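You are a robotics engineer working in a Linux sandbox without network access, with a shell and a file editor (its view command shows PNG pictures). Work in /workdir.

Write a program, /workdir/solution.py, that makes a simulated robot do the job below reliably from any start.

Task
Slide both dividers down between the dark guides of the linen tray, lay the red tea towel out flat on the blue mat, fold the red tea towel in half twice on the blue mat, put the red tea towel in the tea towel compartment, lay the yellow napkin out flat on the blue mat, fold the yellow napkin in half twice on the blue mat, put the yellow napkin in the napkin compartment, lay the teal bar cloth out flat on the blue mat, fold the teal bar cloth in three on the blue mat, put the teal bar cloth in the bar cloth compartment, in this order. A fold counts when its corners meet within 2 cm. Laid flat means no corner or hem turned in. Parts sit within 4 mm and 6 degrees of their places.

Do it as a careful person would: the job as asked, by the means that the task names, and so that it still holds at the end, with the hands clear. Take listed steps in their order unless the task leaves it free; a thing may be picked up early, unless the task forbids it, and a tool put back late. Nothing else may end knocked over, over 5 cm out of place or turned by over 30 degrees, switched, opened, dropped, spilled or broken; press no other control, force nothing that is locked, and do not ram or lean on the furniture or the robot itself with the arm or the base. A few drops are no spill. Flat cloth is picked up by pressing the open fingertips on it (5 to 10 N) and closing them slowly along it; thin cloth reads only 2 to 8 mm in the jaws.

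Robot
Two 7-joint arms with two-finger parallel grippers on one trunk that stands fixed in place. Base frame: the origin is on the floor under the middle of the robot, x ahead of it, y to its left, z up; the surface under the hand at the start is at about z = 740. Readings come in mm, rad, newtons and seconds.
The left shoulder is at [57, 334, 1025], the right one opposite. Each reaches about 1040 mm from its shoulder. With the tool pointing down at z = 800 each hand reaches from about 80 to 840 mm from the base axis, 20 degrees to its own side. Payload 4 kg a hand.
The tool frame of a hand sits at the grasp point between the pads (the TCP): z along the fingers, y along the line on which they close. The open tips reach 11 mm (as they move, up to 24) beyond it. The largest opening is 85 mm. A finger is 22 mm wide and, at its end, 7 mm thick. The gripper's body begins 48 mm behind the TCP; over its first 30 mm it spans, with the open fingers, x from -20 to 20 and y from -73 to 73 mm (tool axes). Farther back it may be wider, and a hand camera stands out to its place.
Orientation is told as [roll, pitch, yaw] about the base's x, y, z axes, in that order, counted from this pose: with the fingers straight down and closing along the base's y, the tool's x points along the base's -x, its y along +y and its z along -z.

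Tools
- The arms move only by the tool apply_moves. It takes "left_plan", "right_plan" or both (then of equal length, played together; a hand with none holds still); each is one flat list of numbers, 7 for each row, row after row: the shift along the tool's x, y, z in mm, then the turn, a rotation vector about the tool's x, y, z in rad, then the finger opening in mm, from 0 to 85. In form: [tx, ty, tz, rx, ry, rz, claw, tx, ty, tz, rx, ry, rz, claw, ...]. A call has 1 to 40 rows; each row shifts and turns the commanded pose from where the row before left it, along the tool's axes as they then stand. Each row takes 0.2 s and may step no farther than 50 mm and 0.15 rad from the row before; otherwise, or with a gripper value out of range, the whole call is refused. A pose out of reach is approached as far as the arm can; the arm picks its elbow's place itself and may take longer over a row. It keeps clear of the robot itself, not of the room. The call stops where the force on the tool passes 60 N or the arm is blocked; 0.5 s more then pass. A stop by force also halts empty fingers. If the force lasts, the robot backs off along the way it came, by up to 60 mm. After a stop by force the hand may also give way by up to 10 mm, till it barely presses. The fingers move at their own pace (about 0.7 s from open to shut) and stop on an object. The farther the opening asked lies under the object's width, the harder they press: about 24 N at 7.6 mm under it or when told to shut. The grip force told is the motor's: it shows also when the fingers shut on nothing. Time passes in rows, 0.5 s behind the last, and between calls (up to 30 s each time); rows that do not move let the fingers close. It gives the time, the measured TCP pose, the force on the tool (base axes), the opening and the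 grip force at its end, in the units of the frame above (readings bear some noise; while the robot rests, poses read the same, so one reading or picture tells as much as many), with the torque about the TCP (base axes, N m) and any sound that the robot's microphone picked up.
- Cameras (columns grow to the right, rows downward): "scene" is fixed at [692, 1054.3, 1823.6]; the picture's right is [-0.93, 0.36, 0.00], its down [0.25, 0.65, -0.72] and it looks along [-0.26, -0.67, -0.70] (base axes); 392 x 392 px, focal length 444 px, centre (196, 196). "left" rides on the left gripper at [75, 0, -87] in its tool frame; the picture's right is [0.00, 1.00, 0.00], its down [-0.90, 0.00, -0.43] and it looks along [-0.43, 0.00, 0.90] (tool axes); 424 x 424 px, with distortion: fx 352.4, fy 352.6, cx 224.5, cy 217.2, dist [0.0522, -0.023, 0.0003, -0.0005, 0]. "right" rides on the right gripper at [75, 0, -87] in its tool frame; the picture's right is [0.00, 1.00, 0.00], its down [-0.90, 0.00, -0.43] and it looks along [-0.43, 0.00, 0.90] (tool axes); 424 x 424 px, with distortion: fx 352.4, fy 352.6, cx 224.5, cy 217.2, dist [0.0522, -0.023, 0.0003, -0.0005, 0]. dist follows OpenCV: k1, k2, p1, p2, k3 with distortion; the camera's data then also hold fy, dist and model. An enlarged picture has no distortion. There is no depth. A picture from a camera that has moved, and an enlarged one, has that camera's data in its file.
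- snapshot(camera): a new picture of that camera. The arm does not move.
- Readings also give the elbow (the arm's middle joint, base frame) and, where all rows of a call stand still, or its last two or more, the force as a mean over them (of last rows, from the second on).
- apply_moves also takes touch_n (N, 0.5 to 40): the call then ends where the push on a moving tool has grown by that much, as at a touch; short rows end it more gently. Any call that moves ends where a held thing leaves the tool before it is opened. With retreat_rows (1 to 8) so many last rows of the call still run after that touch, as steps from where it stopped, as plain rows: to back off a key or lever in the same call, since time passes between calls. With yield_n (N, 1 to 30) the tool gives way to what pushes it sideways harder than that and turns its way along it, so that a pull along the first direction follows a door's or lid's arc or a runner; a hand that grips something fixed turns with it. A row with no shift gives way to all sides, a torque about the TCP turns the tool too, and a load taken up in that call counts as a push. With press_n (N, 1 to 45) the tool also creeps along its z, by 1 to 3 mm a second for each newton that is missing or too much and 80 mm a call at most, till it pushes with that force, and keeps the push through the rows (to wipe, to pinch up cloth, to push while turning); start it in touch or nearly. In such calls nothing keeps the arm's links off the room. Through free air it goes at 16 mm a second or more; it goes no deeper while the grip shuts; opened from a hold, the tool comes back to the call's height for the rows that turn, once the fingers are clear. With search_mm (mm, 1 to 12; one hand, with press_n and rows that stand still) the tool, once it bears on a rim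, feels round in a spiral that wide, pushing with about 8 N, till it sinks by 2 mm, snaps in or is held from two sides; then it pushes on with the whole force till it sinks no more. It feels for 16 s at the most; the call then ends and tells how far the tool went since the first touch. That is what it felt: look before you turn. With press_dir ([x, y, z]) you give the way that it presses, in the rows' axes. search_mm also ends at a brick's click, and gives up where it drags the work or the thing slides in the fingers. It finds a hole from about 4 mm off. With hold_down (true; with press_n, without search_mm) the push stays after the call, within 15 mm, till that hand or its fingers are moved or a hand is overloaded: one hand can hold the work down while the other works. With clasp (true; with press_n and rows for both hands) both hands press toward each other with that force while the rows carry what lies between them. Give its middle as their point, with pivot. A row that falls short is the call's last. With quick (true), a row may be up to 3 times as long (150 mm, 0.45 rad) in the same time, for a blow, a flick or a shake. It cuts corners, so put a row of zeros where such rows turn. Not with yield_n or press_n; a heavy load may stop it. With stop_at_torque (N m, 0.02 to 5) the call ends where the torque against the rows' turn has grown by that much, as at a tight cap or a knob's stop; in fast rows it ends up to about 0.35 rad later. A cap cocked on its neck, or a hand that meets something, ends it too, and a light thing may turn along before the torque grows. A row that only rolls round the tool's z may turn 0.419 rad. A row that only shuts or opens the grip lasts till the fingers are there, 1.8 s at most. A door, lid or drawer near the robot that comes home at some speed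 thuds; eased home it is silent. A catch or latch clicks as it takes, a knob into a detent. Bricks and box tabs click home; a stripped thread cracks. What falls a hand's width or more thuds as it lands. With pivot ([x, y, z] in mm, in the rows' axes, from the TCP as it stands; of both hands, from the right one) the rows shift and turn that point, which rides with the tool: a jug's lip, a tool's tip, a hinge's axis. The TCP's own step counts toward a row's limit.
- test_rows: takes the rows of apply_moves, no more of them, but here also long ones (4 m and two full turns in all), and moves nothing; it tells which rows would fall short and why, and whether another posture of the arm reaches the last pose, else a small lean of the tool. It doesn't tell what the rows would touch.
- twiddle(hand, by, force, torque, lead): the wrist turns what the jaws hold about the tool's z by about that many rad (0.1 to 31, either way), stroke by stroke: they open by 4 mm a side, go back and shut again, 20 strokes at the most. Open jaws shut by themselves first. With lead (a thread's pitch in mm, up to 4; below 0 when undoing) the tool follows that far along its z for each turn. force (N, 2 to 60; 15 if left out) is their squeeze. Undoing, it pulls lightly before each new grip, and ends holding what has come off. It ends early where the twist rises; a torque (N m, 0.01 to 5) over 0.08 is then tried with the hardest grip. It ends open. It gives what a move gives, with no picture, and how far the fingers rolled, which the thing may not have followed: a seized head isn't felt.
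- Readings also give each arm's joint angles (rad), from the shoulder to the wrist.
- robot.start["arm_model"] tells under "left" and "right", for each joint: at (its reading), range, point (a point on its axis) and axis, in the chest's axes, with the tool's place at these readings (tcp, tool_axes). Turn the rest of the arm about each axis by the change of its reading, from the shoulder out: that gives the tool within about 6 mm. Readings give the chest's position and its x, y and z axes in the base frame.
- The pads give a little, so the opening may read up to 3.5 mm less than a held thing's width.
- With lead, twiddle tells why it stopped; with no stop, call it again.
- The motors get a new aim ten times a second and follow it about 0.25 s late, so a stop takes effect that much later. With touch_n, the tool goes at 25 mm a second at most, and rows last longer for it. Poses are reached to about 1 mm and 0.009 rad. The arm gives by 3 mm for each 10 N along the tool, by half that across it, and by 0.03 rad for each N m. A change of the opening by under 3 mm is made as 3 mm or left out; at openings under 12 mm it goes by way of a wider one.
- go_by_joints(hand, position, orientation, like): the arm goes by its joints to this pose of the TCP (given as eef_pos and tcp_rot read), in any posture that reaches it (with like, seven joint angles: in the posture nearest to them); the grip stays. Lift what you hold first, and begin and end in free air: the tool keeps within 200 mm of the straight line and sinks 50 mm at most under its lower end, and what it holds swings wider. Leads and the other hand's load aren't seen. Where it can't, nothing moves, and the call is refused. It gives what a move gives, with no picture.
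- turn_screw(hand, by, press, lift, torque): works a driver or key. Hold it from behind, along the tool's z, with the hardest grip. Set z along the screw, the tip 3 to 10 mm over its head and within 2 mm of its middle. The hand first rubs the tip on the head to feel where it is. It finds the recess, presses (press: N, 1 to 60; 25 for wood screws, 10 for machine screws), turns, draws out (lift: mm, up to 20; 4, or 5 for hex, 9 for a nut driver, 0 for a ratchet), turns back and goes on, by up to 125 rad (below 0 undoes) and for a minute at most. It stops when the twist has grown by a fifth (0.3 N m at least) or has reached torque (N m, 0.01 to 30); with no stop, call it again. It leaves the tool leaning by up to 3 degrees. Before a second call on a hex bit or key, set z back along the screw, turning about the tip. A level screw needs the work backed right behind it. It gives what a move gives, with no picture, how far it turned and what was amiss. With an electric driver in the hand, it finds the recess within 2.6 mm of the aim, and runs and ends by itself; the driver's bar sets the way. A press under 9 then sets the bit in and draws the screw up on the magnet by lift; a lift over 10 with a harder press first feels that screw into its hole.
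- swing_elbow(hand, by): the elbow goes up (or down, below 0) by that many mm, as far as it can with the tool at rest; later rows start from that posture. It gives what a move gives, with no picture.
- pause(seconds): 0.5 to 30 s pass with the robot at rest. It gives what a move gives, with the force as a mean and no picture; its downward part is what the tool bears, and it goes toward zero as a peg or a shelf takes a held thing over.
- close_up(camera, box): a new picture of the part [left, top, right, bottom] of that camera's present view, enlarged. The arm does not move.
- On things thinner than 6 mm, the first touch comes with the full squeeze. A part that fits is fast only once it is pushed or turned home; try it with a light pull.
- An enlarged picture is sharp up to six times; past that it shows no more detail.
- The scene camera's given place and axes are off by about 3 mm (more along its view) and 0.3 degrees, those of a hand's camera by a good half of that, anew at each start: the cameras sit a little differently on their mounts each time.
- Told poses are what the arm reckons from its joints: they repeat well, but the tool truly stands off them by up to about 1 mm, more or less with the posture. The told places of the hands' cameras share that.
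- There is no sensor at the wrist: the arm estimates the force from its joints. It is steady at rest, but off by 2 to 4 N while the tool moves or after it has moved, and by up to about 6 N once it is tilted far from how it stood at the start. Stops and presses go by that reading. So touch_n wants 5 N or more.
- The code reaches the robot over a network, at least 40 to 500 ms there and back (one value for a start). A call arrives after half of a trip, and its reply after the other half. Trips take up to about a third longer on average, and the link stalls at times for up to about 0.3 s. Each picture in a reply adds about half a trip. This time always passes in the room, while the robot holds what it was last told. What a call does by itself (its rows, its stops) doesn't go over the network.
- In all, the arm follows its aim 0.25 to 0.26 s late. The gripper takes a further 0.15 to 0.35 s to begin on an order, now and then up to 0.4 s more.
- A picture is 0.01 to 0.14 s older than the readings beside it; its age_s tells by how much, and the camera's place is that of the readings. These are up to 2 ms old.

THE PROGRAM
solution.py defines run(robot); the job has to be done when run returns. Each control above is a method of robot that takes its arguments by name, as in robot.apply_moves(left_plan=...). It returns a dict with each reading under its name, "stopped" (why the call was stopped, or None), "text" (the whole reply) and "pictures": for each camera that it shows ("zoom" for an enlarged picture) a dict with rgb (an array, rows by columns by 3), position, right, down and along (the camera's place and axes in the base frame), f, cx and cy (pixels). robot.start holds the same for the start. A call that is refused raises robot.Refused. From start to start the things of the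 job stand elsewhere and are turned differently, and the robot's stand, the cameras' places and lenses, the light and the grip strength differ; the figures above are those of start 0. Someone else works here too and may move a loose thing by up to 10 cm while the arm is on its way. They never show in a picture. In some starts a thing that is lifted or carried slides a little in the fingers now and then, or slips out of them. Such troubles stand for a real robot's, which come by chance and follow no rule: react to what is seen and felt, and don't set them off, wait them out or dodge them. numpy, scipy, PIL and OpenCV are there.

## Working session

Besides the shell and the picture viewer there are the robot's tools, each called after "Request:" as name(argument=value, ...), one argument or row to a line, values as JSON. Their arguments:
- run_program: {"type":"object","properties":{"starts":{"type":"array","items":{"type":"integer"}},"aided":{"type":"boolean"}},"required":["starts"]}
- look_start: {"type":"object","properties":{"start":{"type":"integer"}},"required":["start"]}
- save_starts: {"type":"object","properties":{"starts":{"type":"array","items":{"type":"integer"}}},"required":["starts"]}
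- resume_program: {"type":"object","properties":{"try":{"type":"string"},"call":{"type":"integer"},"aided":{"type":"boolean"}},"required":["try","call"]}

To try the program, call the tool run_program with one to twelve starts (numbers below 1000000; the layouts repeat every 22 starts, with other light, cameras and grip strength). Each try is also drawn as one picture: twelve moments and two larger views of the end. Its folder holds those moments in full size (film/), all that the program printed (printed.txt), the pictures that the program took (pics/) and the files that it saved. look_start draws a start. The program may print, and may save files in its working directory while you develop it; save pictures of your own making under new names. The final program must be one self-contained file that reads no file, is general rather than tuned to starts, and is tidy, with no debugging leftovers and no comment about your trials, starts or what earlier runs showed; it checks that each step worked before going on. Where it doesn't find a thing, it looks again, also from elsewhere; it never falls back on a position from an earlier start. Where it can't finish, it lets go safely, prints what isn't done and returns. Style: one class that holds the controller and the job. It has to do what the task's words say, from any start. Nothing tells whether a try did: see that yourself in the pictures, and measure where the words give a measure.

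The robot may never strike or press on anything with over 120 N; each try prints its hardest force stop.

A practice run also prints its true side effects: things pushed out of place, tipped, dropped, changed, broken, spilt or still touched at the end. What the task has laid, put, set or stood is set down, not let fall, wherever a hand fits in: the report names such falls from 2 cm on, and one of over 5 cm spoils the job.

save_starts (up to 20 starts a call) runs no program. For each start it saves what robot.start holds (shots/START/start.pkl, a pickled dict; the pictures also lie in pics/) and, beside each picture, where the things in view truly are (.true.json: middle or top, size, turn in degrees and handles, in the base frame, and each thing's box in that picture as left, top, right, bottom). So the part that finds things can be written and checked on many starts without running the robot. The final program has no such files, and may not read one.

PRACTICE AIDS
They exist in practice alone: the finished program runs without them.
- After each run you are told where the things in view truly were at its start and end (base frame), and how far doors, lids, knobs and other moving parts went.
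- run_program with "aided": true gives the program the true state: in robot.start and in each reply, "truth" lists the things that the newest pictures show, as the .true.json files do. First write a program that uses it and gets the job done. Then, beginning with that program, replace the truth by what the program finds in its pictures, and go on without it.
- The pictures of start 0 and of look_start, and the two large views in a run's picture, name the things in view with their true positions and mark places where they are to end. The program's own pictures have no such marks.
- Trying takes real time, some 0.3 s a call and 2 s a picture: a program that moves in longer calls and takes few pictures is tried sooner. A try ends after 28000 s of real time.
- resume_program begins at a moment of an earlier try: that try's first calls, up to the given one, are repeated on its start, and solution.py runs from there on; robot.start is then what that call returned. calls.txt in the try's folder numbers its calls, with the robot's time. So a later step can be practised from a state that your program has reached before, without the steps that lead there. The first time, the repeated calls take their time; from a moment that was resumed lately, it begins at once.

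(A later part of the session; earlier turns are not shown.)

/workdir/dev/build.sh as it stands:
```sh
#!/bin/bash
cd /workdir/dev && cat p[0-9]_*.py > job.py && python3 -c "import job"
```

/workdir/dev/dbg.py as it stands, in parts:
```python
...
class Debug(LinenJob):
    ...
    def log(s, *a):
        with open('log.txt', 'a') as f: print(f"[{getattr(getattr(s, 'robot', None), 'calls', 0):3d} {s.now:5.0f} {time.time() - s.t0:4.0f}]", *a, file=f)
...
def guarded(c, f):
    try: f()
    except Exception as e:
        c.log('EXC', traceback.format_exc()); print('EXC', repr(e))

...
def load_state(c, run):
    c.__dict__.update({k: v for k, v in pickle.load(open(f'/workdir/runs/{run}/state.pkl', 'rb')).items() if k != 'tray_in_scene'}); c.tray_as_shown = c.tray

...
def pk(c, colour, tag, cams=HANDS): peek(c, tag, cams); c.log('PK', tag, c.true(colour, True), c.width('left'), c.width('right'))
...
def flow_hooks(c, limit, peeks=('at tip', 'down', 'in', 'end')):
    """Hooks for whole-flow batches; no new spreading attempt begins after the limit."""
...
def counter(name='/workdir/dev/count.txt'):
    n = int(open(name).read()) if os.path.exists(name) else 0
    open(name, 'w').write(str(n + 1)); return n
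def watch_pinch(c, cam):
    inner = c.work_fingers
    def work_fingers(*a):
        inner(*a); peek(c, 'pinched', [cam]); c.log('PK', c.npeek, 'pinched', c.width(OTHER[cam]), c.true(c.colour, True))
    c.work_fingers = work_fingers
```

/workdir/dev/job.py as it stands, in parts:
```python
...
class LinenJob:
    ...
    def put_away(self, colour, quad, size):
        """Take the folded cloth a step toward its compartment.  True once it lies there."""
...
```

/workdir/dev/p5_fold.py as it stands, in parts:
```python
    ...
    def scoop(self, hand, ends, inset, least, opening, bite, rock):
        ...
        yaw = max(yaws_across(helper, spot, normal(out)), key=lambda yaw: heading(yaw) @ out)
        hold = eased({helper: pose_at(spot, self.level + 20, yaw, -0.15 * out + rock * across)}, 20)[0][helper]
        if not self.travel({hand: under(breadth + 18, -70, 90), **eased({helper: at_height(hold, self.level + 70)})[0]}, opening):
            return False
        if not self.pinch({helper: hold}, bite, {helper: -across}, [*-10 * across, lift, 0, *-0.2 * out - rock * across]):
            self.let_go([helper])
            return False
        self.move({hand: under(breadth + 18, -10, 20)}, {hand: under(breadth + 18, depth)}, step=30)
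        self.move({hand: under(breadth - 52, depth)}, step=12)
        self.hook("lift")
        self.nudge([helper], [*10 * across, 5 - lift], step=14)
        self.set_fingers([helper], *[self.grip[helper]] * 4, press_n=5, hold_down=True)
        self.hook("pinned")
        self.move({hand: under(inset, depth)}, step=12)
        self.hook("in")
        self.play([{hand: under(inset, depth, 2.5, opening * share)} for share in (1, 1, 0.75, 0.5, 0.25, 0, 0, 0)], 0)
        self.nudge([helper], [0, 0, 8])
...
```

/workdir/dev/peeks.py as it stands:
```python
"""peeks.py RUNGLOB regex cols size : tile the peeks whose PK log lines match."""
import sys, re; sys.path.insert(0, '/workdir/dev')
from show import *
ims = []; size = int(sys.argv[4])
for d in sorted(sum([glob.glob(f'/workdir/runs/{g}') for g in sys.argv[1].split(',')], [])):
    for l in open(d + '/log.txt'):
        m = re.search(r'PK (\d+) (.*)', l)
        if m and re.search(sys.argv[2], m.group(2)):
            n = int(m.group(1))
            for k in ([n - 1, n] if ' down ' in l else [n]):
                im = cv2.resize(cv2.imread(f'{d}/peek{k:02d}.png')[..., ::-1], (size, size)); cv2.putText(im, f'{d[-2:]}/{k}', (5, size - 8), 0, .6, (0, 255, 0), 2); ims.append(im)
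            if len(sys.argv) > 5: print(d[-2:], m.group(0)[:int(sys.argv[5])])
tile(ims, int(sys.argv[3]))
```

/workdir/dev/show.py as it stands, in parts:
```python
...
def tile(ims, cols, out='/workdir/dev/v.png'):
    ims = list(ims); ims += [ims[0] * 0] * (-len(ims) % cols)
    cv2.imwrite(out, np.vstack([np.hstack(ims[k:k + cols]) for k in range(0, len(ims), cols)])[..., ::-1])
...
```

Request:
resume_program(
  try="063_start109",
  call=205,
  aided=true,
)

```text
start 109: the program ran to its end; ended at 492 s after 30 calls; force stops 0; side effects: none; picture: runs/070_start109/film.png
truly, at the start (base frame, mm): bamboo divider middle [725.0, -66.0, 766.0], turned -110.0 degrees; bamboo divider middle [772.0, -83.0, 766.0], turned -110.0 degrees; red tea towel middle [671.0, 401.0, 759.0], its own corners [[761.0, 451.0, 741.0], [792.0, 397.0, 741.0], [717.0, 306.0, 763.0], [531.0, 425.0, 741.0]], 26% lying open; blue mat top [440.0, 10.0, 742.0], turned -90.0 degrees; tea towel compartment top [676.0, -410.0, 748.0], turned -90.0 degrees; yellow napkin middle [389.0, 371.0, 756.0], its own corners [[362.0, 441.0, 741.0], [320.0, 310.0, 748.0], [397.0, 317.0, 771.0], [429.0, 441.0, 742.0]], 29% lying open; napkin compartment top [495.0, -410.0, 748.0], turned -90.0 degrees; teal bar cloth middle [732.0, 177.0, 763.0], its own corners [[790.0, 198.0, 743.0], [723.0, 120.0, 743.0], [797.0, 173.0, 754.0], [692.0, 289.0, 746.0]], 26% lying open; bar cloth compartment top [344.0, -410.0, 748.0], turned -90.0 degrees; divider rest middle [748.0, -74.0, 750.0], turned -110.0 degrees; bamboo linen tray middle [525.0, -410.0, 764.0], turned -90.0 degrees
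truly, at the end (base frame, mm): bamboo divider middle [586.0, -407.0, 768.0], turned -90.0 degrees; bamboo divider middle [405.0, -406.0, 768.0], turned -90.0 degrees; red tea towel middle [671.0, 401.0, 759.0], its own corners [[761.0, 451.0, 741.0], [792.0, 397.0, 741.0], [717.0, 306.0, 763.0], [531.0, 425.0, 741.0]], 26% lying open; blue mat top [440.0, 10.0, 742.0], turned -90.0 degrees; tea towel compartment top [676.0, -409.0, 748.0], turned -90.0 degrees; yellow napkin middle [483.0, -341.0, 759.0], its own corners [[433.0, -409.0, 768.0], [428.0, -393.0, 760.0], [408.0, -368.0, 748.0], [408.0, -383.0, 748.0]], 24% lying open; napkin compartment top [495.0, -408.0, 748.0], turned -90.0 degrees; teal bar cloth middle [732.0, 177.0, 763.0], its own corners [[790.0, 198.0, 743.0], [723.0, 120.0, 743.0], [797.0, 173.0, 754.0], [692.0, 289.0, 746.0]], 26% lying open; bar cloth compartment top [344.0, -408.0, 748.0], turned -90.0 degrees; bamboo linen tray middle [525.0, -408.0, 764.0], turned -90.0 degrees
```

```bash
cd /workdir; for d in $(ls -d runs/06[89]* runs/070*); do echo $d; grep -E "RES|PK|  T |EXC" $d/log.txt | cut -c1-200; done
```

```text
runs/068_start109
[  0     0    0] RES variant {'rock': 0.08, 'bite': 52}
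[  3   436    3]   T (0.26, 762.0, [[338, -76, 751], [329, -62, 747], [333, -69, 743], [333, -71, 744]])
[ 10   452   23] PK 1 pinched 4.5 (0.23, 772.0, [[326, -77, 750], [319, -61, 747], [323, -71, 743], [323, -72, 744]])
[ 16   462   61] PK 2 scoop pinned l w2.9 c1 [-51, -107, 20] (0.23, 786.0, [[324, -80, 750], [318, -64, 747], [321, -74, 743], [321, -75, 744]])
[ 18   465   70] PK 3 carry in r w56.3 c1 [-50, 30, -15] (0.22, 785.0, [[320, -74, 760], [316, -60, 753], [317, -70, 746], [318, -71, 747]])
[ 22   473   95] RES held right 2.9 42.6
[ 26   484  145] PK 4 carry end r w2.9 c1 [-50, 0, -12] (0.25, 780.0, [[419, -412, 780], [417, -399, 771], [418, -412, 762], [419, -412, 764]])
[ 30   492  160] RES put yellow -8.51 [-3.07  7.34] 0.99 (0.26, 769.0, [[419, -419, 756], [415, -400, 752], [417, -415, 749], [416, -418, 750]]) spread 19.0
runs/069_start109
[  0     0    0] RES variant {'rock': 0.13, 'bite': 52}
[  3   436    5]   T (0.26, 762.0, [[338, -76, 751], [329, -62, 747], [333, -69, 743], [333, -71, 744]])
[ 10   452   47] PK 1 pinched 1.9 (0.24, 767.0, [[332, -92, 750], [327, -76, 748], [325, -85, 743], [324, -87, 744]])
[ 16   462  106] PK 2 scoop pinned l w1.9 c1 [-62, -99, 22] (0.25, 776.0, [[331, -92, 750], [327, -75, 748], [323, -86, 743], [322, -88, 744]])
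[ 18   465  122] PK 3 carry in r w56.3 c1 [-42, 29, -27] (0.25, 776.0, [[328, -81, 768], [325, -68, 761], [321, -86, 743], [321, -87, 744]])
[ 22   473  153] RES held right 1.6 42.5
runs/070_start109
[  0     0    0] RES variant {'rock': 0.08, 'bite': 42}
[  3   436    4]   T (0.26, 762.0, [[338, -76, 751], [329, -62, 747], [333, -69, 743], [333, -71, 744]])
[ 10   453   31] PK 1 pinched 1.9 (0.24, 766.0, [[332, -72, 749], [324, -55, 747], [328, -65, 743], [327, -66, 744]])
[ 16   462   69] PK 2 scoop pinned l w1.9 c1 [-37, -115, 16] (0.25, 777.0, [[324, -66, 749], [319, -49, 746], [289, -42, 743], [288, -42, 744]])
[ 18   465   86] PK 3 carry in r w56.3 c1 [-43, 17, -7] (0.24, 776.0, [[325, -55, 769], [322, -45, 760], [285, -32, 743], [284, -33, 744]])
[ 22   473  118] RES held right 3.2 42.7
[ 26   483  166] PK 4 carry end r w2.9 c0 [-38, -2, -18] (0.23, 782.0, [[431, -403, 774], [426, -393, 766], [408, -368, 748], [408, -383, 748]])
[ 30   491  186] RES put yellow 8.09 [4.26 7.1 ] 0.86 (0.24, 783.0, [[433, -409, 768], [428, -393, 760], [408, -368, 748], [408, -383, 748]]) spread 48.0
```

```bash
cd /workdir; python3 dev/peeks.py '068_*,069_*,070_*' 'pinched|pinned| in' 3 480; grep -A9 "> pinch" runs/069_start109/log.txt | cut -c1-200;  grep -A9 "> pinch" runs/068_start109/log.txt | cut -c1-200; grep -A9 "> pinch" runs/070_start109/log.txt | cut -c1-200
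```

```text
[  5   444   17] > pinch {left: [444.71   4.3  762.     4.81   0.11   0.16]} 52 {left: [-0.99 -0.11]} [-9.94, -1.06, 42, 0, -0.15, 0.19]
[  6   445   19]     . apply 3  l[448   8 830] w52.5 F[ 0.2 -0.8  1.4] j[ 0.6  0.7  0.1  1.6 -0.3  0.9 -2. ] r[ 496 -131  873] w56.3 F[-0.5 -1.6  1.4] j[-0.7  1.1 -0.9  1.8 -0.3  0.7  0.4]
[  7   446   21]     . apply 1  l[448   8 796] w52.5 F[-0.6 -0.6  1.2] j[ 0.6  0.8  0.1  1.6 -0.4  0.8 -2. ]
[  8   448   23]     . apply 5 {'touch_n': 7} l[446   8 771] w52.5 F[ 0.6 -1.5  1.3] j[ 0.6  0.8  0.   1.7 -0.3  0.7 -2. ]
[  9   452   44]     . apply 15 {'press_n': 10} l[423   5 769] w1.9 F[ 2.4  0.5 10. ] j[ 0.6  0.8  0.   1.7 -0.4  0.7 -2. ]
[ 10   452   47] PK 1 pinched 1.9 (0.24, 767.0, [[332, -92, 750], [327, -76, 748], [325, -85, 743], [324, -87, 744]])
[ 11   454   58]     . apply 2  l[408   9 807] w1.9 F[ 0.  -0.4  0.3] j[ 0.4  0.6 -0.2  2.  -0.5  0.4 -1.8]
[ 11   454   58] < pinch True
[ 12   457   75]     . apply 6  r[486 -36 784] w56.3 F[-0.7 -0.2 -0.4] j[-0.5  1.3 -0.9  1.8 -0.3  0.4  0.5]
[ 13   459   84]     . apply 6  r[420 -43 784] w56.3 F[4.1 1.7 0.1] j[-0.6  1.3 -1.   2.  -0.3  0.2  0.5]
[  5   444    7] > pinch {left: [444.72   4.3  762.     4.81   0.06   0.16]} 52 {left: [-0.99 -0.11]} [-9.94, -1.06, 42, 0, -0.10, 0.19]
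[  6   445    8]     . apply 3  l[447   8 831] w52.5 F[ 0.1 -0.8  1.3] j[ 0.6  0.7  0.1  1.7 -0.3  0.8 -2. ] r[ 497 -131  873] w56.3 F[-0.4 -0.6  0.7] j[-0.7  1.1 -1.   1.8 -0.3  0.7  0.4]
[  7   446    9]     . apply 1  l[446   9 795] w52.5 F[-0.2 -1.1  1.3] j[ 0.6  0.7  0.1  1.7 -0.3  0.7 -2. ]
[  8   448   11]     . apply 5 {'touch_n': 7} l[446   8 771] w52.5 F[ 0.7 -1.1  1.4] j[ 0.6  0.8  0.   1.7 -0.3  0.7 -2. ]
[  9   452   22]     . apply 15 {'press_n': 10} l[424   5 769] w4.5 F[ 2.7  0.6 10.8] j[ 0.7  0.8  0.   1.8 -0.3  0.6 -2. ]
[ 10   452   23] PK 1 pinched 4.5 (0.23, 772.0, [[326, -77, 750], [319, -61, 747], [323, -71, 743], [323, -72, 744]])
[ 11   454   28]     . apply 2  l[408  10 807] w4.5 F[-0.4 -0.1 -0.1] j[ 0.4  0.6 -0.2  2.  -0.5  0.3 -1.8]
[ 11   454   28] < pinch True
[ 12   456   34]     . apply 6  r[487 -34 784] w56.3 F[ 0.2 -0.1 -0.3] j[-0.5  1.3 -0.9  1.8 -0.3  0.4  0.4]
[ 13   459   44]     . apply 6  r[420 -42 784] w56.3 F[5.2 0.6 0.5] j[-0.6  1.3 -1.   2.  -0.3  0.2  0.5]
[  5   443    9] > pinch {left: [449.7    4.83 762.     4.81   0.06   0.16]} 42 {left: [-0.99 -0.11]} [-9.94, -1.06, 42, 0, -0.10, 0.19]
[  6   445   11]     . apply 3  l[452   8 830] w42.2 F[-0.2 -0.6  0.9] j[ 0.6  0.7  0.1  1.6 -0.3  0.8 -2. ] r[ 496 -131  872] w56.3 F[-0.5 -1.   1. ] j[-0.7  1.1 -0.9  1.8 -0.3  0.7  0.4]
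[  7   446   12]     . apply 1  l[451  10 798] w42.2 F[ 0.  -0.8  1.6] j[ 0.6  0.7  0.1  1.7 -0.3  0.7 -2. ]
[  8   449   15]     . apply 6 {'touch_n': 7} l[451   8 773] w42.2 F[ 0.7 -0.9  2.2] j[ 0.6  0.8  0.   1.7 -0.3  0.7 -2. ]
[  9   453   29]     . apply 13 {'press_n': 10} l[432   5 769] w1.9 F[ 0.2 -0.1 11.2] j[ 0.6  0.8  0.   1.7 -0.3  0.6 -2. ]
[ 10   453   31] PK 1 pinched 1.9 (0.24, 766.0, [[332, -72, 749], [324, -55, 747], [328, -65, 743], [327, -66, 744]])
[ 11   454   37]     . apply 2  l[418   9 806] w1.9 F[ 0.9 -0.3  0.1] j[ 0.4  0.6 -0.2  2.  -0.5  0.4 -1.8]
[ 11   454   37] < pinch True
[ 12   457   43]     . apply 6  r[487 -34 784] w56.3 F[-0.5 -1.4 -0.5] j[-0.5  1.3 -0.9  1.8 -0.3  0.4  0.5]
[ 13   459   51]     . apply 6  r[425 -43 783] w56.0 F[11.9  2.1 -0.6] j[-0.6  1.3 -1.   2.  -0.3  0.2  0.5]
```

View /workdir/dev/v.png

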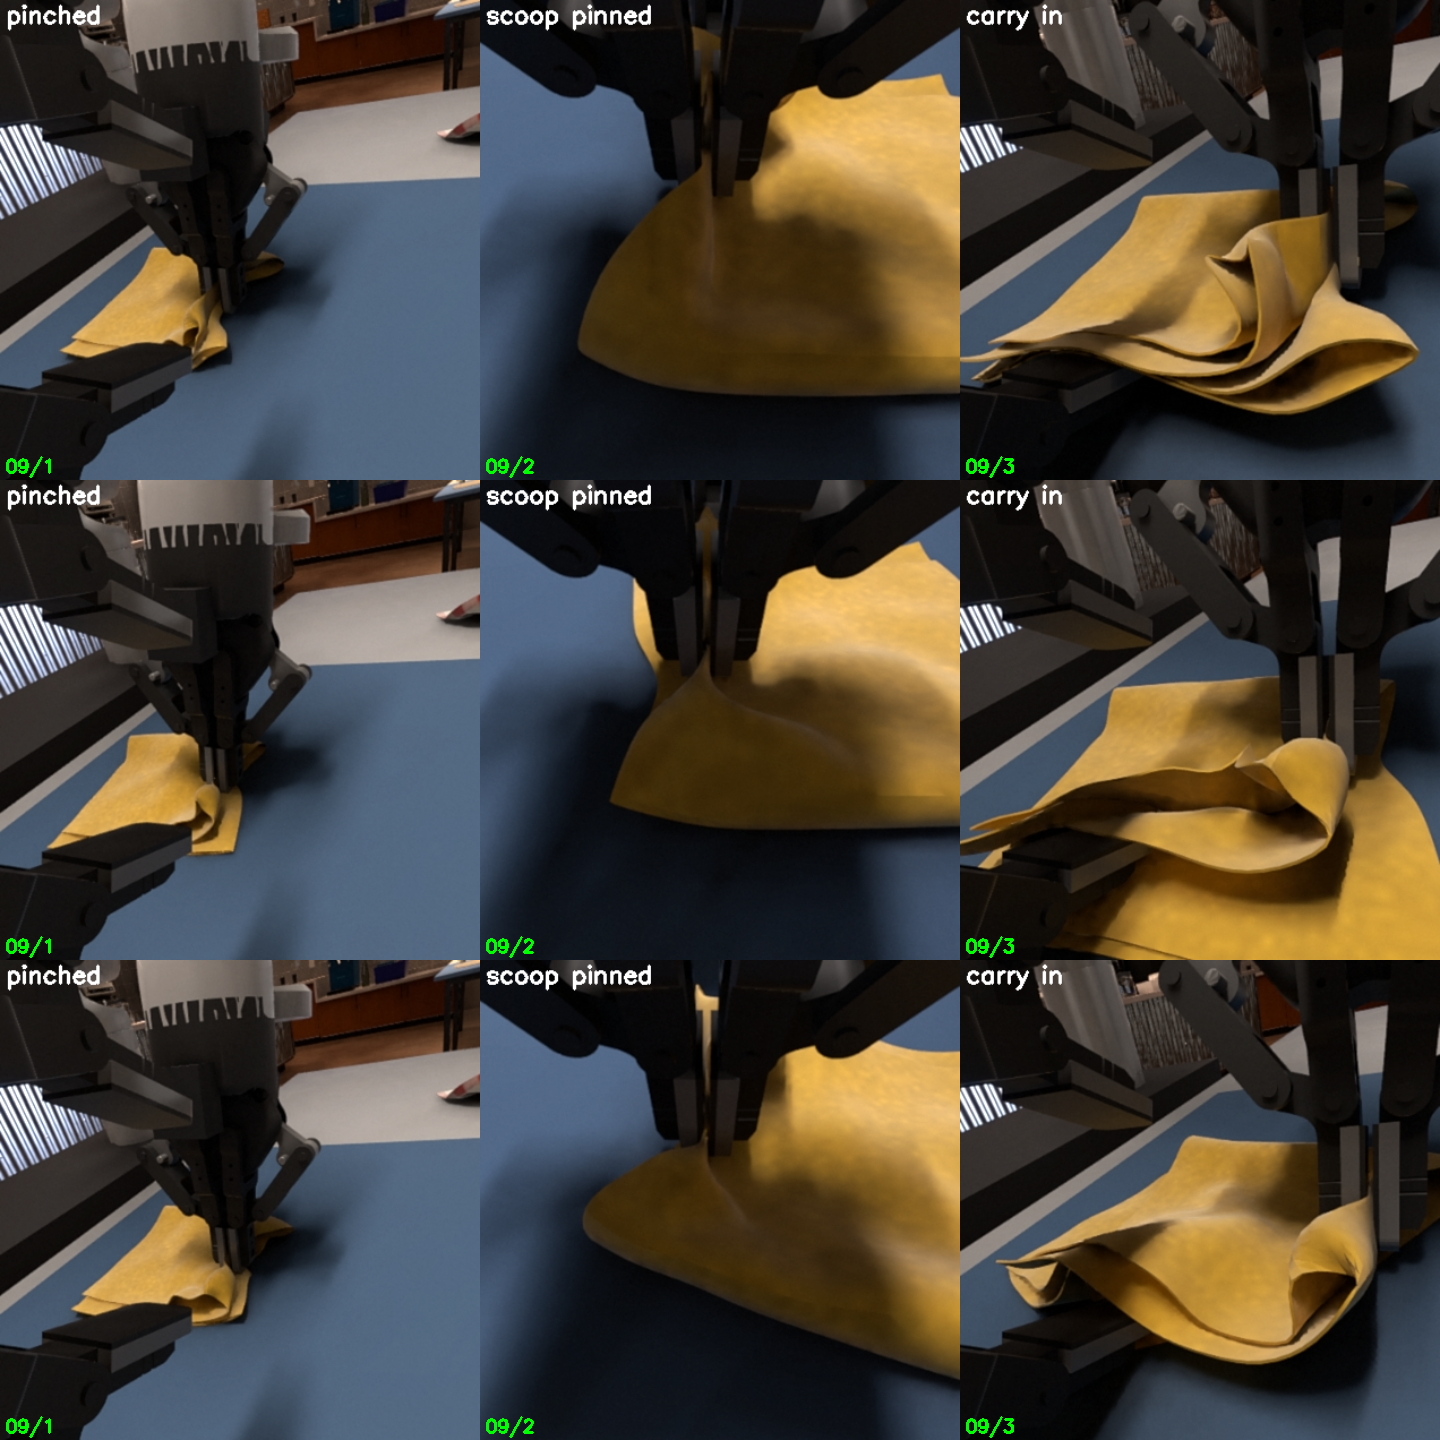

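```bash
cd /workdir; rm -f dev/count.txt; sed -i 's/self.move({hand: under(breadth - 52, depth)}, step=12)/self.move({hand: under(breadth - max(bite, 52), depth)}, step=12)/' dev/p5_fold.py; dev/build.sh; cat > solution.py <<'EOF'
import sys; sys.path.insert(0, '/workdir/dev')
from dbg import *
def run(robot):
    k = counter(); c = Debug(robot); flow_hooks(c, 9999, peeks=('in', 'end')); c.colour = 'yellow'
    load_state(c, '063_start109'); watch_pinch(c, 'right')
    c.variant = [dict(rock=.04, bite=60), dict(rock=.1, bite=60), dict(rock=.06, bite=66)][k]
    c.log('RES variant', c.variant)
    if k < 2:
        inner = c.pinch
        def pinch(*a, **kw):
            inner(*a, **kw); pk(c, 'yellow', 'lifted', ['right']); raise TimeUp
        c.pinch = pinch
    def go():
        q = np.array([[317.74, 59.52], [330.24, -76.3], [470.67, -61.02], [456.22, 76.2]])
        c.put_away('yellow', q, np.array([137.5, 137.5]))
    guarded(c, go)
EOF
```

```text
(no output)
```

Request:
resume_program(
  try="063_start109",
  call=205,
  aided=true,
)

```text
start 109: the program ran to its end; ended at 453 s after 9 calls; force stops 0; side effects: table napkin is still touched; picture: runs/071_start109/film.png
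truly, at the start (base frame, mm): bamboo divider middle [725.0, -66.0, 766.0], turned -110.0 degrees; bamboo divider middle [772.0, -83.0, 766.0], turned -110.0 degrees; red tea towel middle [671.0, 401.0, 759.0], its own corners [[761.0, 451.0, 741.0], [792.0, 397.0, 741.0], [717.0, 306.0, 763.0], [531.0, 425.0, 741.0]], 26% lying open; blue mat top [440.0, 10.0, 742.0], turned -90.0 degrees; tea towel compartment top [676.0, -410.0, 748.0], turned -90.0 degrees; yellow napkin middle [389.0, 371.0, 756.0], its own corners [[362.0, 441.0, 741.0], [320.0, 310.0, 748.0], [397.0, 317.0, 771.0], [429.0, 441.0, 742.0]], 29% lying open; napkin compartment top [495.0, -410.0, 748.0], turned -90.0 degrees; teal bar cloth middle [732.0, 177.0, 763.0], its own corners [[790.0, 198.0, 743.0], [723.0, 120.0, 743.0], [797.0, 173.0, 754.0], [692.0, 289.0, 746.0]], 26% lying open; bar cloth compartment top [344.0, -410.0, 748.0], turned -90.0 degrees; divider rest middle [748.0, -74.0, 750.0], turned -110.0 degrees; bamboo linen tray middle [525.0, -410.0, 764.0], turned -90.0 degrees
truly, at the end (base frame, mm): bamboo divider middle [586.0, -407.0, 768.0], turned -90.0 degrees; bamboo divider middle [405.0, -406.0, 768.0], turned -90.0 degrees; red tea towel middle [671.0, 401.0, 759.0], its own corners [[761.0, 451.0, 741.0], [792.0, 397.0, 741.0], [717.0, 306.0, 763.0], [531.0, 425.0, 741.0]], 26% lying open; blue mat top [440.0, 10.0, 742.0], turned -90.0 degrees; tea towel compartment top [676.0, -409.0, 748.0], turned -90.0 degrees; yellow napkin middle [374.0, -4.0, 757.0], its own corners [[330.0, -83.0, 749.0], [322.0, -68.0, 745.0], [324.0, -75.0, 743.0], [323.0, -76.0, 744.0]], 24% lying open; napkin compartment top [495.0, -408.0, 748.0], turned -90.0 degrees; teal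 bar cloth middle [732.0, 177.0, 763.0], its own corners [[790.0, 198.0, 743.0], [723.0, 120.0, 743.0], [797.0, 173.0, 754.0], [692.0, 289.0, 746.0]], 26% lying open; bar cloth compartment top [344.0, -408.0, 748.0], turned -90.0 degrees; divider rest middle [748.0, -74.0, 750.0], turned -110.0 degrees; bamboo linen tray middle [525.0, -408.0, 764.0], turned -90.0 degrees
EXC TimeUp()
```

Request:
resume_program(
  try="063_start109",
  call=205,
  aided=true,
)

```text
start 109: the program ran to its end; ended at 453 s after 9 calls; force stops 0; side effects: table napkin is still touched; picture: runs/072_start109/film.png
truly, at the start (base frame, mm): bamboo divider middle [725.0, -66.0, 766.0], turned -110.0 degrees; bamboo divider middle [772.0, -83.0, 766.0], turned -110.0 degrees; red tea towel middle [671.0, 401.0, 759.0], its own corners [[761.0, 451.0, 741.0], [792.0, 397.0, 741.0], [717.0, 306.0, 763.0], [531.0, 425.0, 741.0]], 26% lying open; blue mat top [440.0, 10.0, 742.0], turned -90.0 degrees; tea towel compartment top [676.0, -410.0, 748.0], turned -90.0 degrees; yellow napkin middle [389.0, 371.0, 756.0], its own corners [[362.0, 441.0, 741.0], [320.0, 310.0, 748.0], [397.0, 317.0, 771.0], [429.0, 441.0, 742.0]], 29% lying open; napkin compartment top [495.0, -410.0, 748.0], turned -90.0 degrees; teal bar cloth middle [732.0, 177.0, 763.0], its own corners [[790.0, 198.0, 743.0], [723.0, 120.0, 743.0], [797.0, 173.0, 754.0], [692.0, 289.0, 746.0]], 26% lying open; bar cloth compartment top [344.0, -410.0, 748.0], turned -90.0 degrees; divider rest middle [748.0, -74.0, 750.0], turned -110.0 degrees; bamboo linen tray middle [525.0, -410.0, 764.0], turned -90.0 degrees
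truly, at the end (base frame, mm): bamboo divider middle [586.0, -407.0, 768.0], turned -90.0 degrees; bamboo divider middle [405.0, -406.0, 768.0], turned -90.0 degrees; red tea towel middle [671.0, 401.0, 759.0], its own corners [[761.0, 451.0, 741.0], [792.0, 397.0, 741.0], [717.0, 306.0, 763.0], [531.0, 425.0, 741.0]], 26% lying open; blue mat top [440.0, 10.0, 742.0], turned -90.0 degrees; tea towel compartment top [676.0, -409.0, 748.0], turned -90.0 degrees; yellow napkin middle [369.0, -3.0, 761.0], its own corners [[332.0, -83.0, 747.0], [328.0, -69.0, 745.0], [319.0, -75.0, 743.0], [318.0, -76.0, 744.0]], 21% lying open; napkin compartment top [495.0, -408.0, 748.0], turned -90.0 degrees; teal bar cloth middle [732.0, 177.0, 763.0], its own corners [[790.0, 198.0, 743.0], [723.0, 120.0, 743.0], [797.0, 173.0, 754.0], [692.0, 289.0, 746.0]], 26% lying open; bar cloth compartment top [344.0, -408.0, 748.0], turned -90.0 degrees; divider rest middle [748.0, -74.0, 750.0], turned -110.0 degrees; bamboo linen tray middle [525.0, -408.0, 764.0], turned -90.0 degrees
EXC TimeUp()
```

Request:
resume_program(
  try="063_start109",
  call=205,
  aided=true,
)

```text
start 109: the program ran to its end; ended at 492 s after 26 calls; force stops 0; side effects: none; picture: runs/073_start109/film.png
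truly, at the start (base frame, mm): bamboo divider middle [725.0, -66.0, 766.0], turned -110.0 degrees; bamboo divider middle [772.0, -83.0, 766.0], turned -110.0 degrees; red tea towel middle [671.0, 401.0, 759.0], its own corners [[761.0, 451.0, 741.0], [792.0, 397.0, 741.0], [717.0, 306.0, 763.0], [531.0, 425.0, 741.0]], 26% lying open; blue mat top [440.0, 10.0, 742.0], turned -90.0 degrees; tea towel compartment top [676.0, -410.0, 748.0], turned -90.0 degrees; yellow napkin middle [389.0, 371.0, 756.0], its own corners [[362.0, 441.0, 741.0], [320.0, 310.0, 748.0], [397.0, 317.0, 771.0], [429.0, 441.0, 742.0]], 29% lying open; napkin compartment top [495.0, -410.0, 748.0], turned -90.0 degrees; teal bar cloth middle [732.0, 177.0, 763.0], its own corners [[790.0, 198.0, 743.0], [723.0, 120.0, 743.0], [797.0, 173.0, 754.0], [692.0, 289.0, 746.0]], 26% lying open; bar cloth compartment top [344.0, -410.0, 748.0], turned -90.0 degrees; divider rest middle [748.0, -74.0, 750.0], turned -110.0 degrees; bamboo linen tray middle [525.0, -410.0, 764.0], turned -90.0 degrees
truly, at the end (base frame, mm): bamboo divider middle [586.0, -407.0, 768.0], turned -90.0 degrees; bamboo divider middle [405.0, -406.0, 768.0], turned -90.0 degrees; red tea towel middle [671.0, 401.0, 759.0], its own corners [[761.0, 451.0, 741.0], [792.0, 397.0, 741.0], [717.0, 306.0, 763.0], [531.0, 425.0, 741.0]], 26% lying open; blue mat top [440.0, 10.0, 742.0], turned -90.0 degrees; tea towel compartment top [676.0, -409.0, 748.0], turned -90.0 degrees; yellow napkin middle [493.0, -351.0, 754.0], its own corners [[454.0, -434.0, 755.0], [441.0, -415.0, 751.0], [442.0, -427.0, 749.0], [446.0, -431.0, 750.0]], 23% lying open; napkin compartment top [495.0, -408.0, 748.0], turned -90.0 degrees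; teal bar cloth middle [732.0, 177.0, 763.0], its own corners [[790.0, 198.0, 743.0], [723.0, 120.0, 743.0], [797.0, 173.0, 754.0], [692.0, 289.0, 746.0]], 26% lying open; bar cloth compartment top [344.0, -408.0, 748.0], turned -90.0 degrees; bamboo linen tray middle [525.0, -408.0, 764.0], turned -90.0 degrees
```

```bash
cd /workdir; for d in $(ls -d runs/07[123]*); do echo $d; grep -E "RES|PK|  T " $d/log.txt | cut -c1-200; done; python3 - <<'EOF'
import sys, glob; sys.path.insert(0, '/workdir/dev')
from show import *
ims = [cv2.resize(cv2.imread(f)[..., ::-1], (400, 400)) for f in sorted(glob.glob('/workdir/runs/07[123]*/peek*.png'))]
tile(ims, 4)
EOF
```

```text
runs/071_start109
[  0     0    0] RES variant {'rock': 0.04, 'bite': 60}
[  7   450   28] PK 1 pinched 10.2 (0.21, 780.0, [[336, -78, 748], [326, -63, 745], [333, -71, 743], [332, -72, 744]])
[  9   452   35] PK lifted (0.24, 818.0, [[330, -83, 749], [322, -68, 745], [324, -75, 743], [323, -76, 744]]) 10.2 56.3
runs/072_start109
[  0     0    0] RES variant {'rock': 0.1, 'bite': 60}
[  7   450   24] PK 1 pinched 2.6 (0.22, 777.0, [[329, -82, 748], [326, -67, 746], [322, -76, 743], [321, -76, 744]])
[  9   452   32] PK lifted (0.21, 818.0, [[332, -83, 748], [328, -69, 745], [319, -75, 743], [318, -76, 744]]) 2.6 56.3
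runs/073_start109
[  0     0    0] RES variant {'rock': 0.06, 'bite': 66}
[  7   450   25] PK 1 pinched 3.2 (0.2, 780.0, [[339, -80, 749], [330, -63, 747], [334, -73, 743], [333, -74, 744]])
[ 14   462   69] PK 2 carry in r w56.3 c1 [-37, 26, -25] (0.18, 787.0, [[340, -76, 773], [331, -63, 762], [334, -76, 758], [333, -76, 759]])
[ 18   471  105] RES held right 2.9 43.5
[ 22   482  146] PK 3 carry end r w2.9 c1 [-27, -2, -23] (0.22, 785.0, [[450, -422, 785], [441, -408, 777], [440, -415, 777], [441, -417, 781]])
[ 26   491  159] RES put yellow -13.03 [-5.05  6.35] 0.83 (0.23, 776.0, [[454, -434, 755], [441, -415, 751], [442, -427, 749], [446, -431, 750]]) spread 23.0
```

View /workdir/dev/v.png

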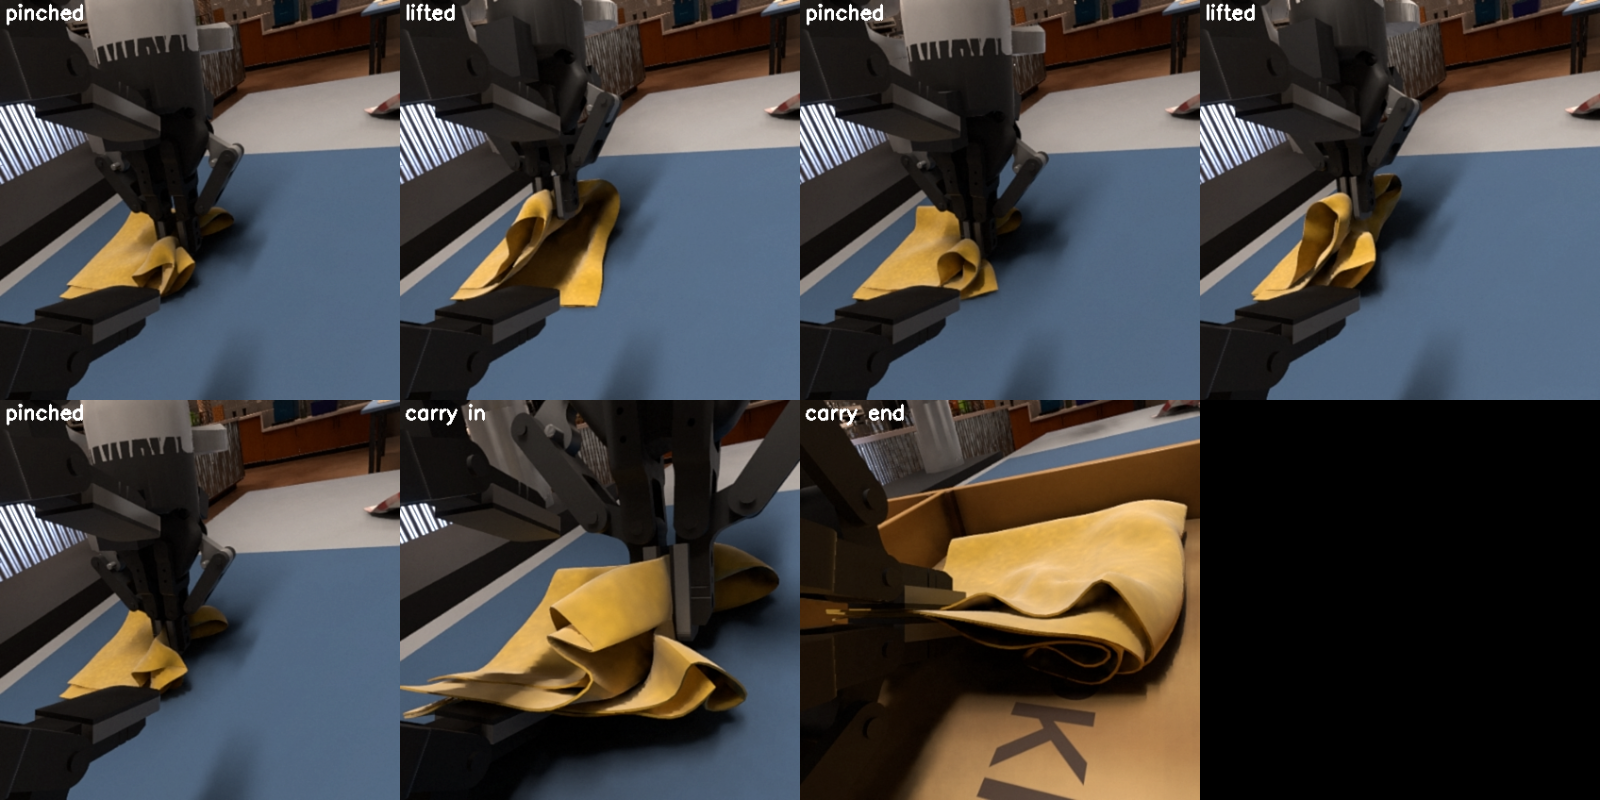

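```bash
cd /workdir; python3 - <<'EOF'
import glob, re
for d in sorted(glob.glob('runs/06[123]_*')):
    L = open(d + '/log.txt').read().split('\n'); step = None
    for i, l in enumerate(L):
        m = re.search(r'> (carry|fold_end_over) (\w+)', l)
        if m: step = m.group(1)[:4] + ' ' + m.group(2); ws = []
        if step:
            m = re.search(r"press_n': 10\} [lr]\[.*?\] w([\d.]+)", l)
            if m: ws.append(m.group(1)); ws.append(re.search(r' w([\d.]+)', L[i + 1]).group(1) if re.search(r' w([\d.]+)', L[i + 1]) else '?')
            m = re.search(r'RES held \w+ (.*)', l)
            if m:
                nxt = next((x for x in L[i:] if 'RES put' in x or 'RES stage' in x), '')
                print(d[-3:], step, 'pinch', ws, 'held', m.group(1), '->', nxt.split('spread')[-1], 'put' if 'put' in nxt else ''); step = None
EOF
```

```text
t85 fold yellow pinch ['2.3', '2.3'] held 1.5 28.9 ->  277.0 
t85 fold yellow pinch ['3.0', '2.3'] held 1.9 28.9 ->  128.0 
t86 fold red pinch ['2.5', '2.5'] held 2.5 43.7 ->  66.0 
t86 carr red pinch ['8.4', '5.5'] held 2.9 44.7 ->  263.0 put
t87 fold red pinch ['9.3', '9.3'] held 2.5 34.5 ->  22.0 
t87 carr red pinch ['2.8', '2.8'] held 4.0 35.0 ->  33.0 put
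t88 fold yellow pinch ['6.5', '2.1'] held 0.0 16.8 ->  279.0 
t88 fold yellow pinch ['2.1', '2.1'] held 2.1 20.9 ->  251.0 
t90 fold red pinch ['4.0', '2.9'] held 2.5 31.9 ->  38.0 
t90 carr red pinch ['7.2', '3.2'] held 2.9 31.8 ->  241.0 put
t91 fold yellow pinch ['6.7', '1.9'] held 1.6 43.7 ->  282.0 
t91 fold yellow pinch ['1.9', '1.9'] held 1.6 43.2 ->  291.0 
t91 fold yellow pinch ['1.9', '1.9'] held 1.6 44.0 ->  290.0 
t91 fold yellow pinch ['1.9', '1.9'] held 1.6 44.1 ->  291.0 
t91 fold yellow pinch ['1.9', '1.9'] held 1.6 43.8 ->  291.0 
t91 fold yellow pinch ['1.9', '1.9'] held 1.6 43.4 ->  287.0 
t91 fold yellow pinch ['1.9', '1.9'] held 1.9 43.8 ->  56.0 
t91 carr yellow pinch ['7.2', '1.6'] held 1.6 44.2 ->  384.0 
t91 fold yellow pinch ['7.2', '1.9'] held 1.9 44.1 ->  285.0 
t91 fold yellow pinch ['1.9', '1.9'] held 1.6 43.9 ->  284.0 
t93 fold red pinch ['10.2', '10.2'] held 2.6 21.7 ->  31.0 
t93 carr red pinch ['1.9', '1.9'] held 3.5 21.1 ->  37.0 put
103 fold yellow pinch ['3.7', '1.9'] held 1.9 19.4 ->  59.0 
103 carr yellow pinch ['2.5', '2.5'] held 2.8 19.4 ->  47.0 put
105 fold yellow pinch ['6.1', '1.9'] held 1.9 44.5 ->  26.0 
105 carr yellow pinch ['2.9', '1.9'] held 3.2 45.0 ->  49.0 put
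105 fold red pinch ['9.6', '9.1'] held 2.4 44.7 ->  14.0 
105 carr red pinch ['6.4', '3.2'] held 3.5 44.6 ->  12.0 put
111 fold yellow pinch ['2.4', '2.4'] held 1.9 20.9 ->  6.0 
111 carr yellow pinch ['2.4', '2.4'] held 3.2 20.5 ->  8.0 put
t96 fold red pinch ['9.2', '8.8'] held 2.3 36.6 ->  19.0 
t96 carr red pinch ['7.9', '7.2'] held 5.6 36.6 ->  25.0 put
t96 fold yellow pinch ['2.3', '2.9'] held 2.0 36.8 ->  13.0 
t96 carr yellow pinch ['6.5', '0.0', '1.6', '1.6'] held 3.6 37.0 ->  22.0 put
t97 fold yellow pinch ['3.5', '2.0'] held 2.3 22.0 ->  19.0 
t97 carr yellow pinch ['3.5', '2.9'] held 3.2 22.1 ->  23.0 put
t99 fold yellow pinch ['2.3', '2.3'] held 2.0 22.1 ->  38.0 
t99 carr yellow pinch ['6.1', '2.3'] held 2.9 22.1 ->  38.0 put
104 fold red pinch ['9.5', '8.3'] held 2.4 24.0 ->  26.0 
104 carr red pinch ['3.2', '2.7'] held 4.1 23.3 ->  38.0 put
108 fold red pinch ['9.4', '8.6'] held 2.5 36.1 ->  44.0 
108 carr red pinch ['3.2', '2.9'] held 3.6 35.4 ->  48.0 put
109 fold yellow pinch ['8.3', '1.9'] held 1.9 42.8 ->  17.0 
109 carr yellow pinch ['3.5', '1.9'] held 1.6 42.3 ->  30.0 
109 carr yellow pinch ['1.9', '1.9'] held 1.9 42.0 ->  52.0 
110 fold red pinch ['4.7', '1.9'] held 2.5 27.2 ->  14.0 
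110 carr red pinch ['8.7', '8.4'] held 4.0 27.9 ->  28.0 
112 fold red pinch ['2.8', '2.5'] held 2.5 26.5 ->  16.0 
112 carr red pinch ['2.8', '2.8'] held 3.9 26.7 ->  20.0 put
113 fold yellow pinch ['2.1', '2.1'] held 2.1 25.4 ->  12.0 
113 carr yellow pinch ['3.6', '3.6'] held 2.9 25.1 ->  20.0 put
115 fold yellow pinch ['1.6', '1.6'] held 2.0 41.8 ->  12.0 
115 carr yellow pinch ['2.4', '2.4'] held 2.0 41.7 ->  37.0 
115 carr yellow pinch ['2.4', '2.4'] held 2.0 41.9 ->  38.0 
115 carr yellow pinch ['2.4', '2.4'] held 2.4 42.1 ->  41.0 
117 fold yellow pinch ['10.4', '10.4'] held 2.5 23.3 ->  10.0 
117 carr yellow pinch ['2.0', '2.0'] held 3.1 22.6 ->  60.0 put
117 fold yellow pinch ['10.4', '10.4'] held 2.0 22.5 ->  9.0 
117 carr yellow pinch ['3.6', '3.1'] held 2.8 23.0 ->  12.0 put
118 fold red pinch ['9.9', '9.7'] held 2.4 30.9 ->  51.0 
118 carr red pinch ['6.9', '2.8'] held 2.8 31.1 ->  199.0 put
119 fold yellow pinch ['2.3', '2.3'] held 2.0 38.6 ->  21.0 
119 carr yellow pinch ['2.3', '2.3'] held 2.9 37.8 ->  32.0 put
```

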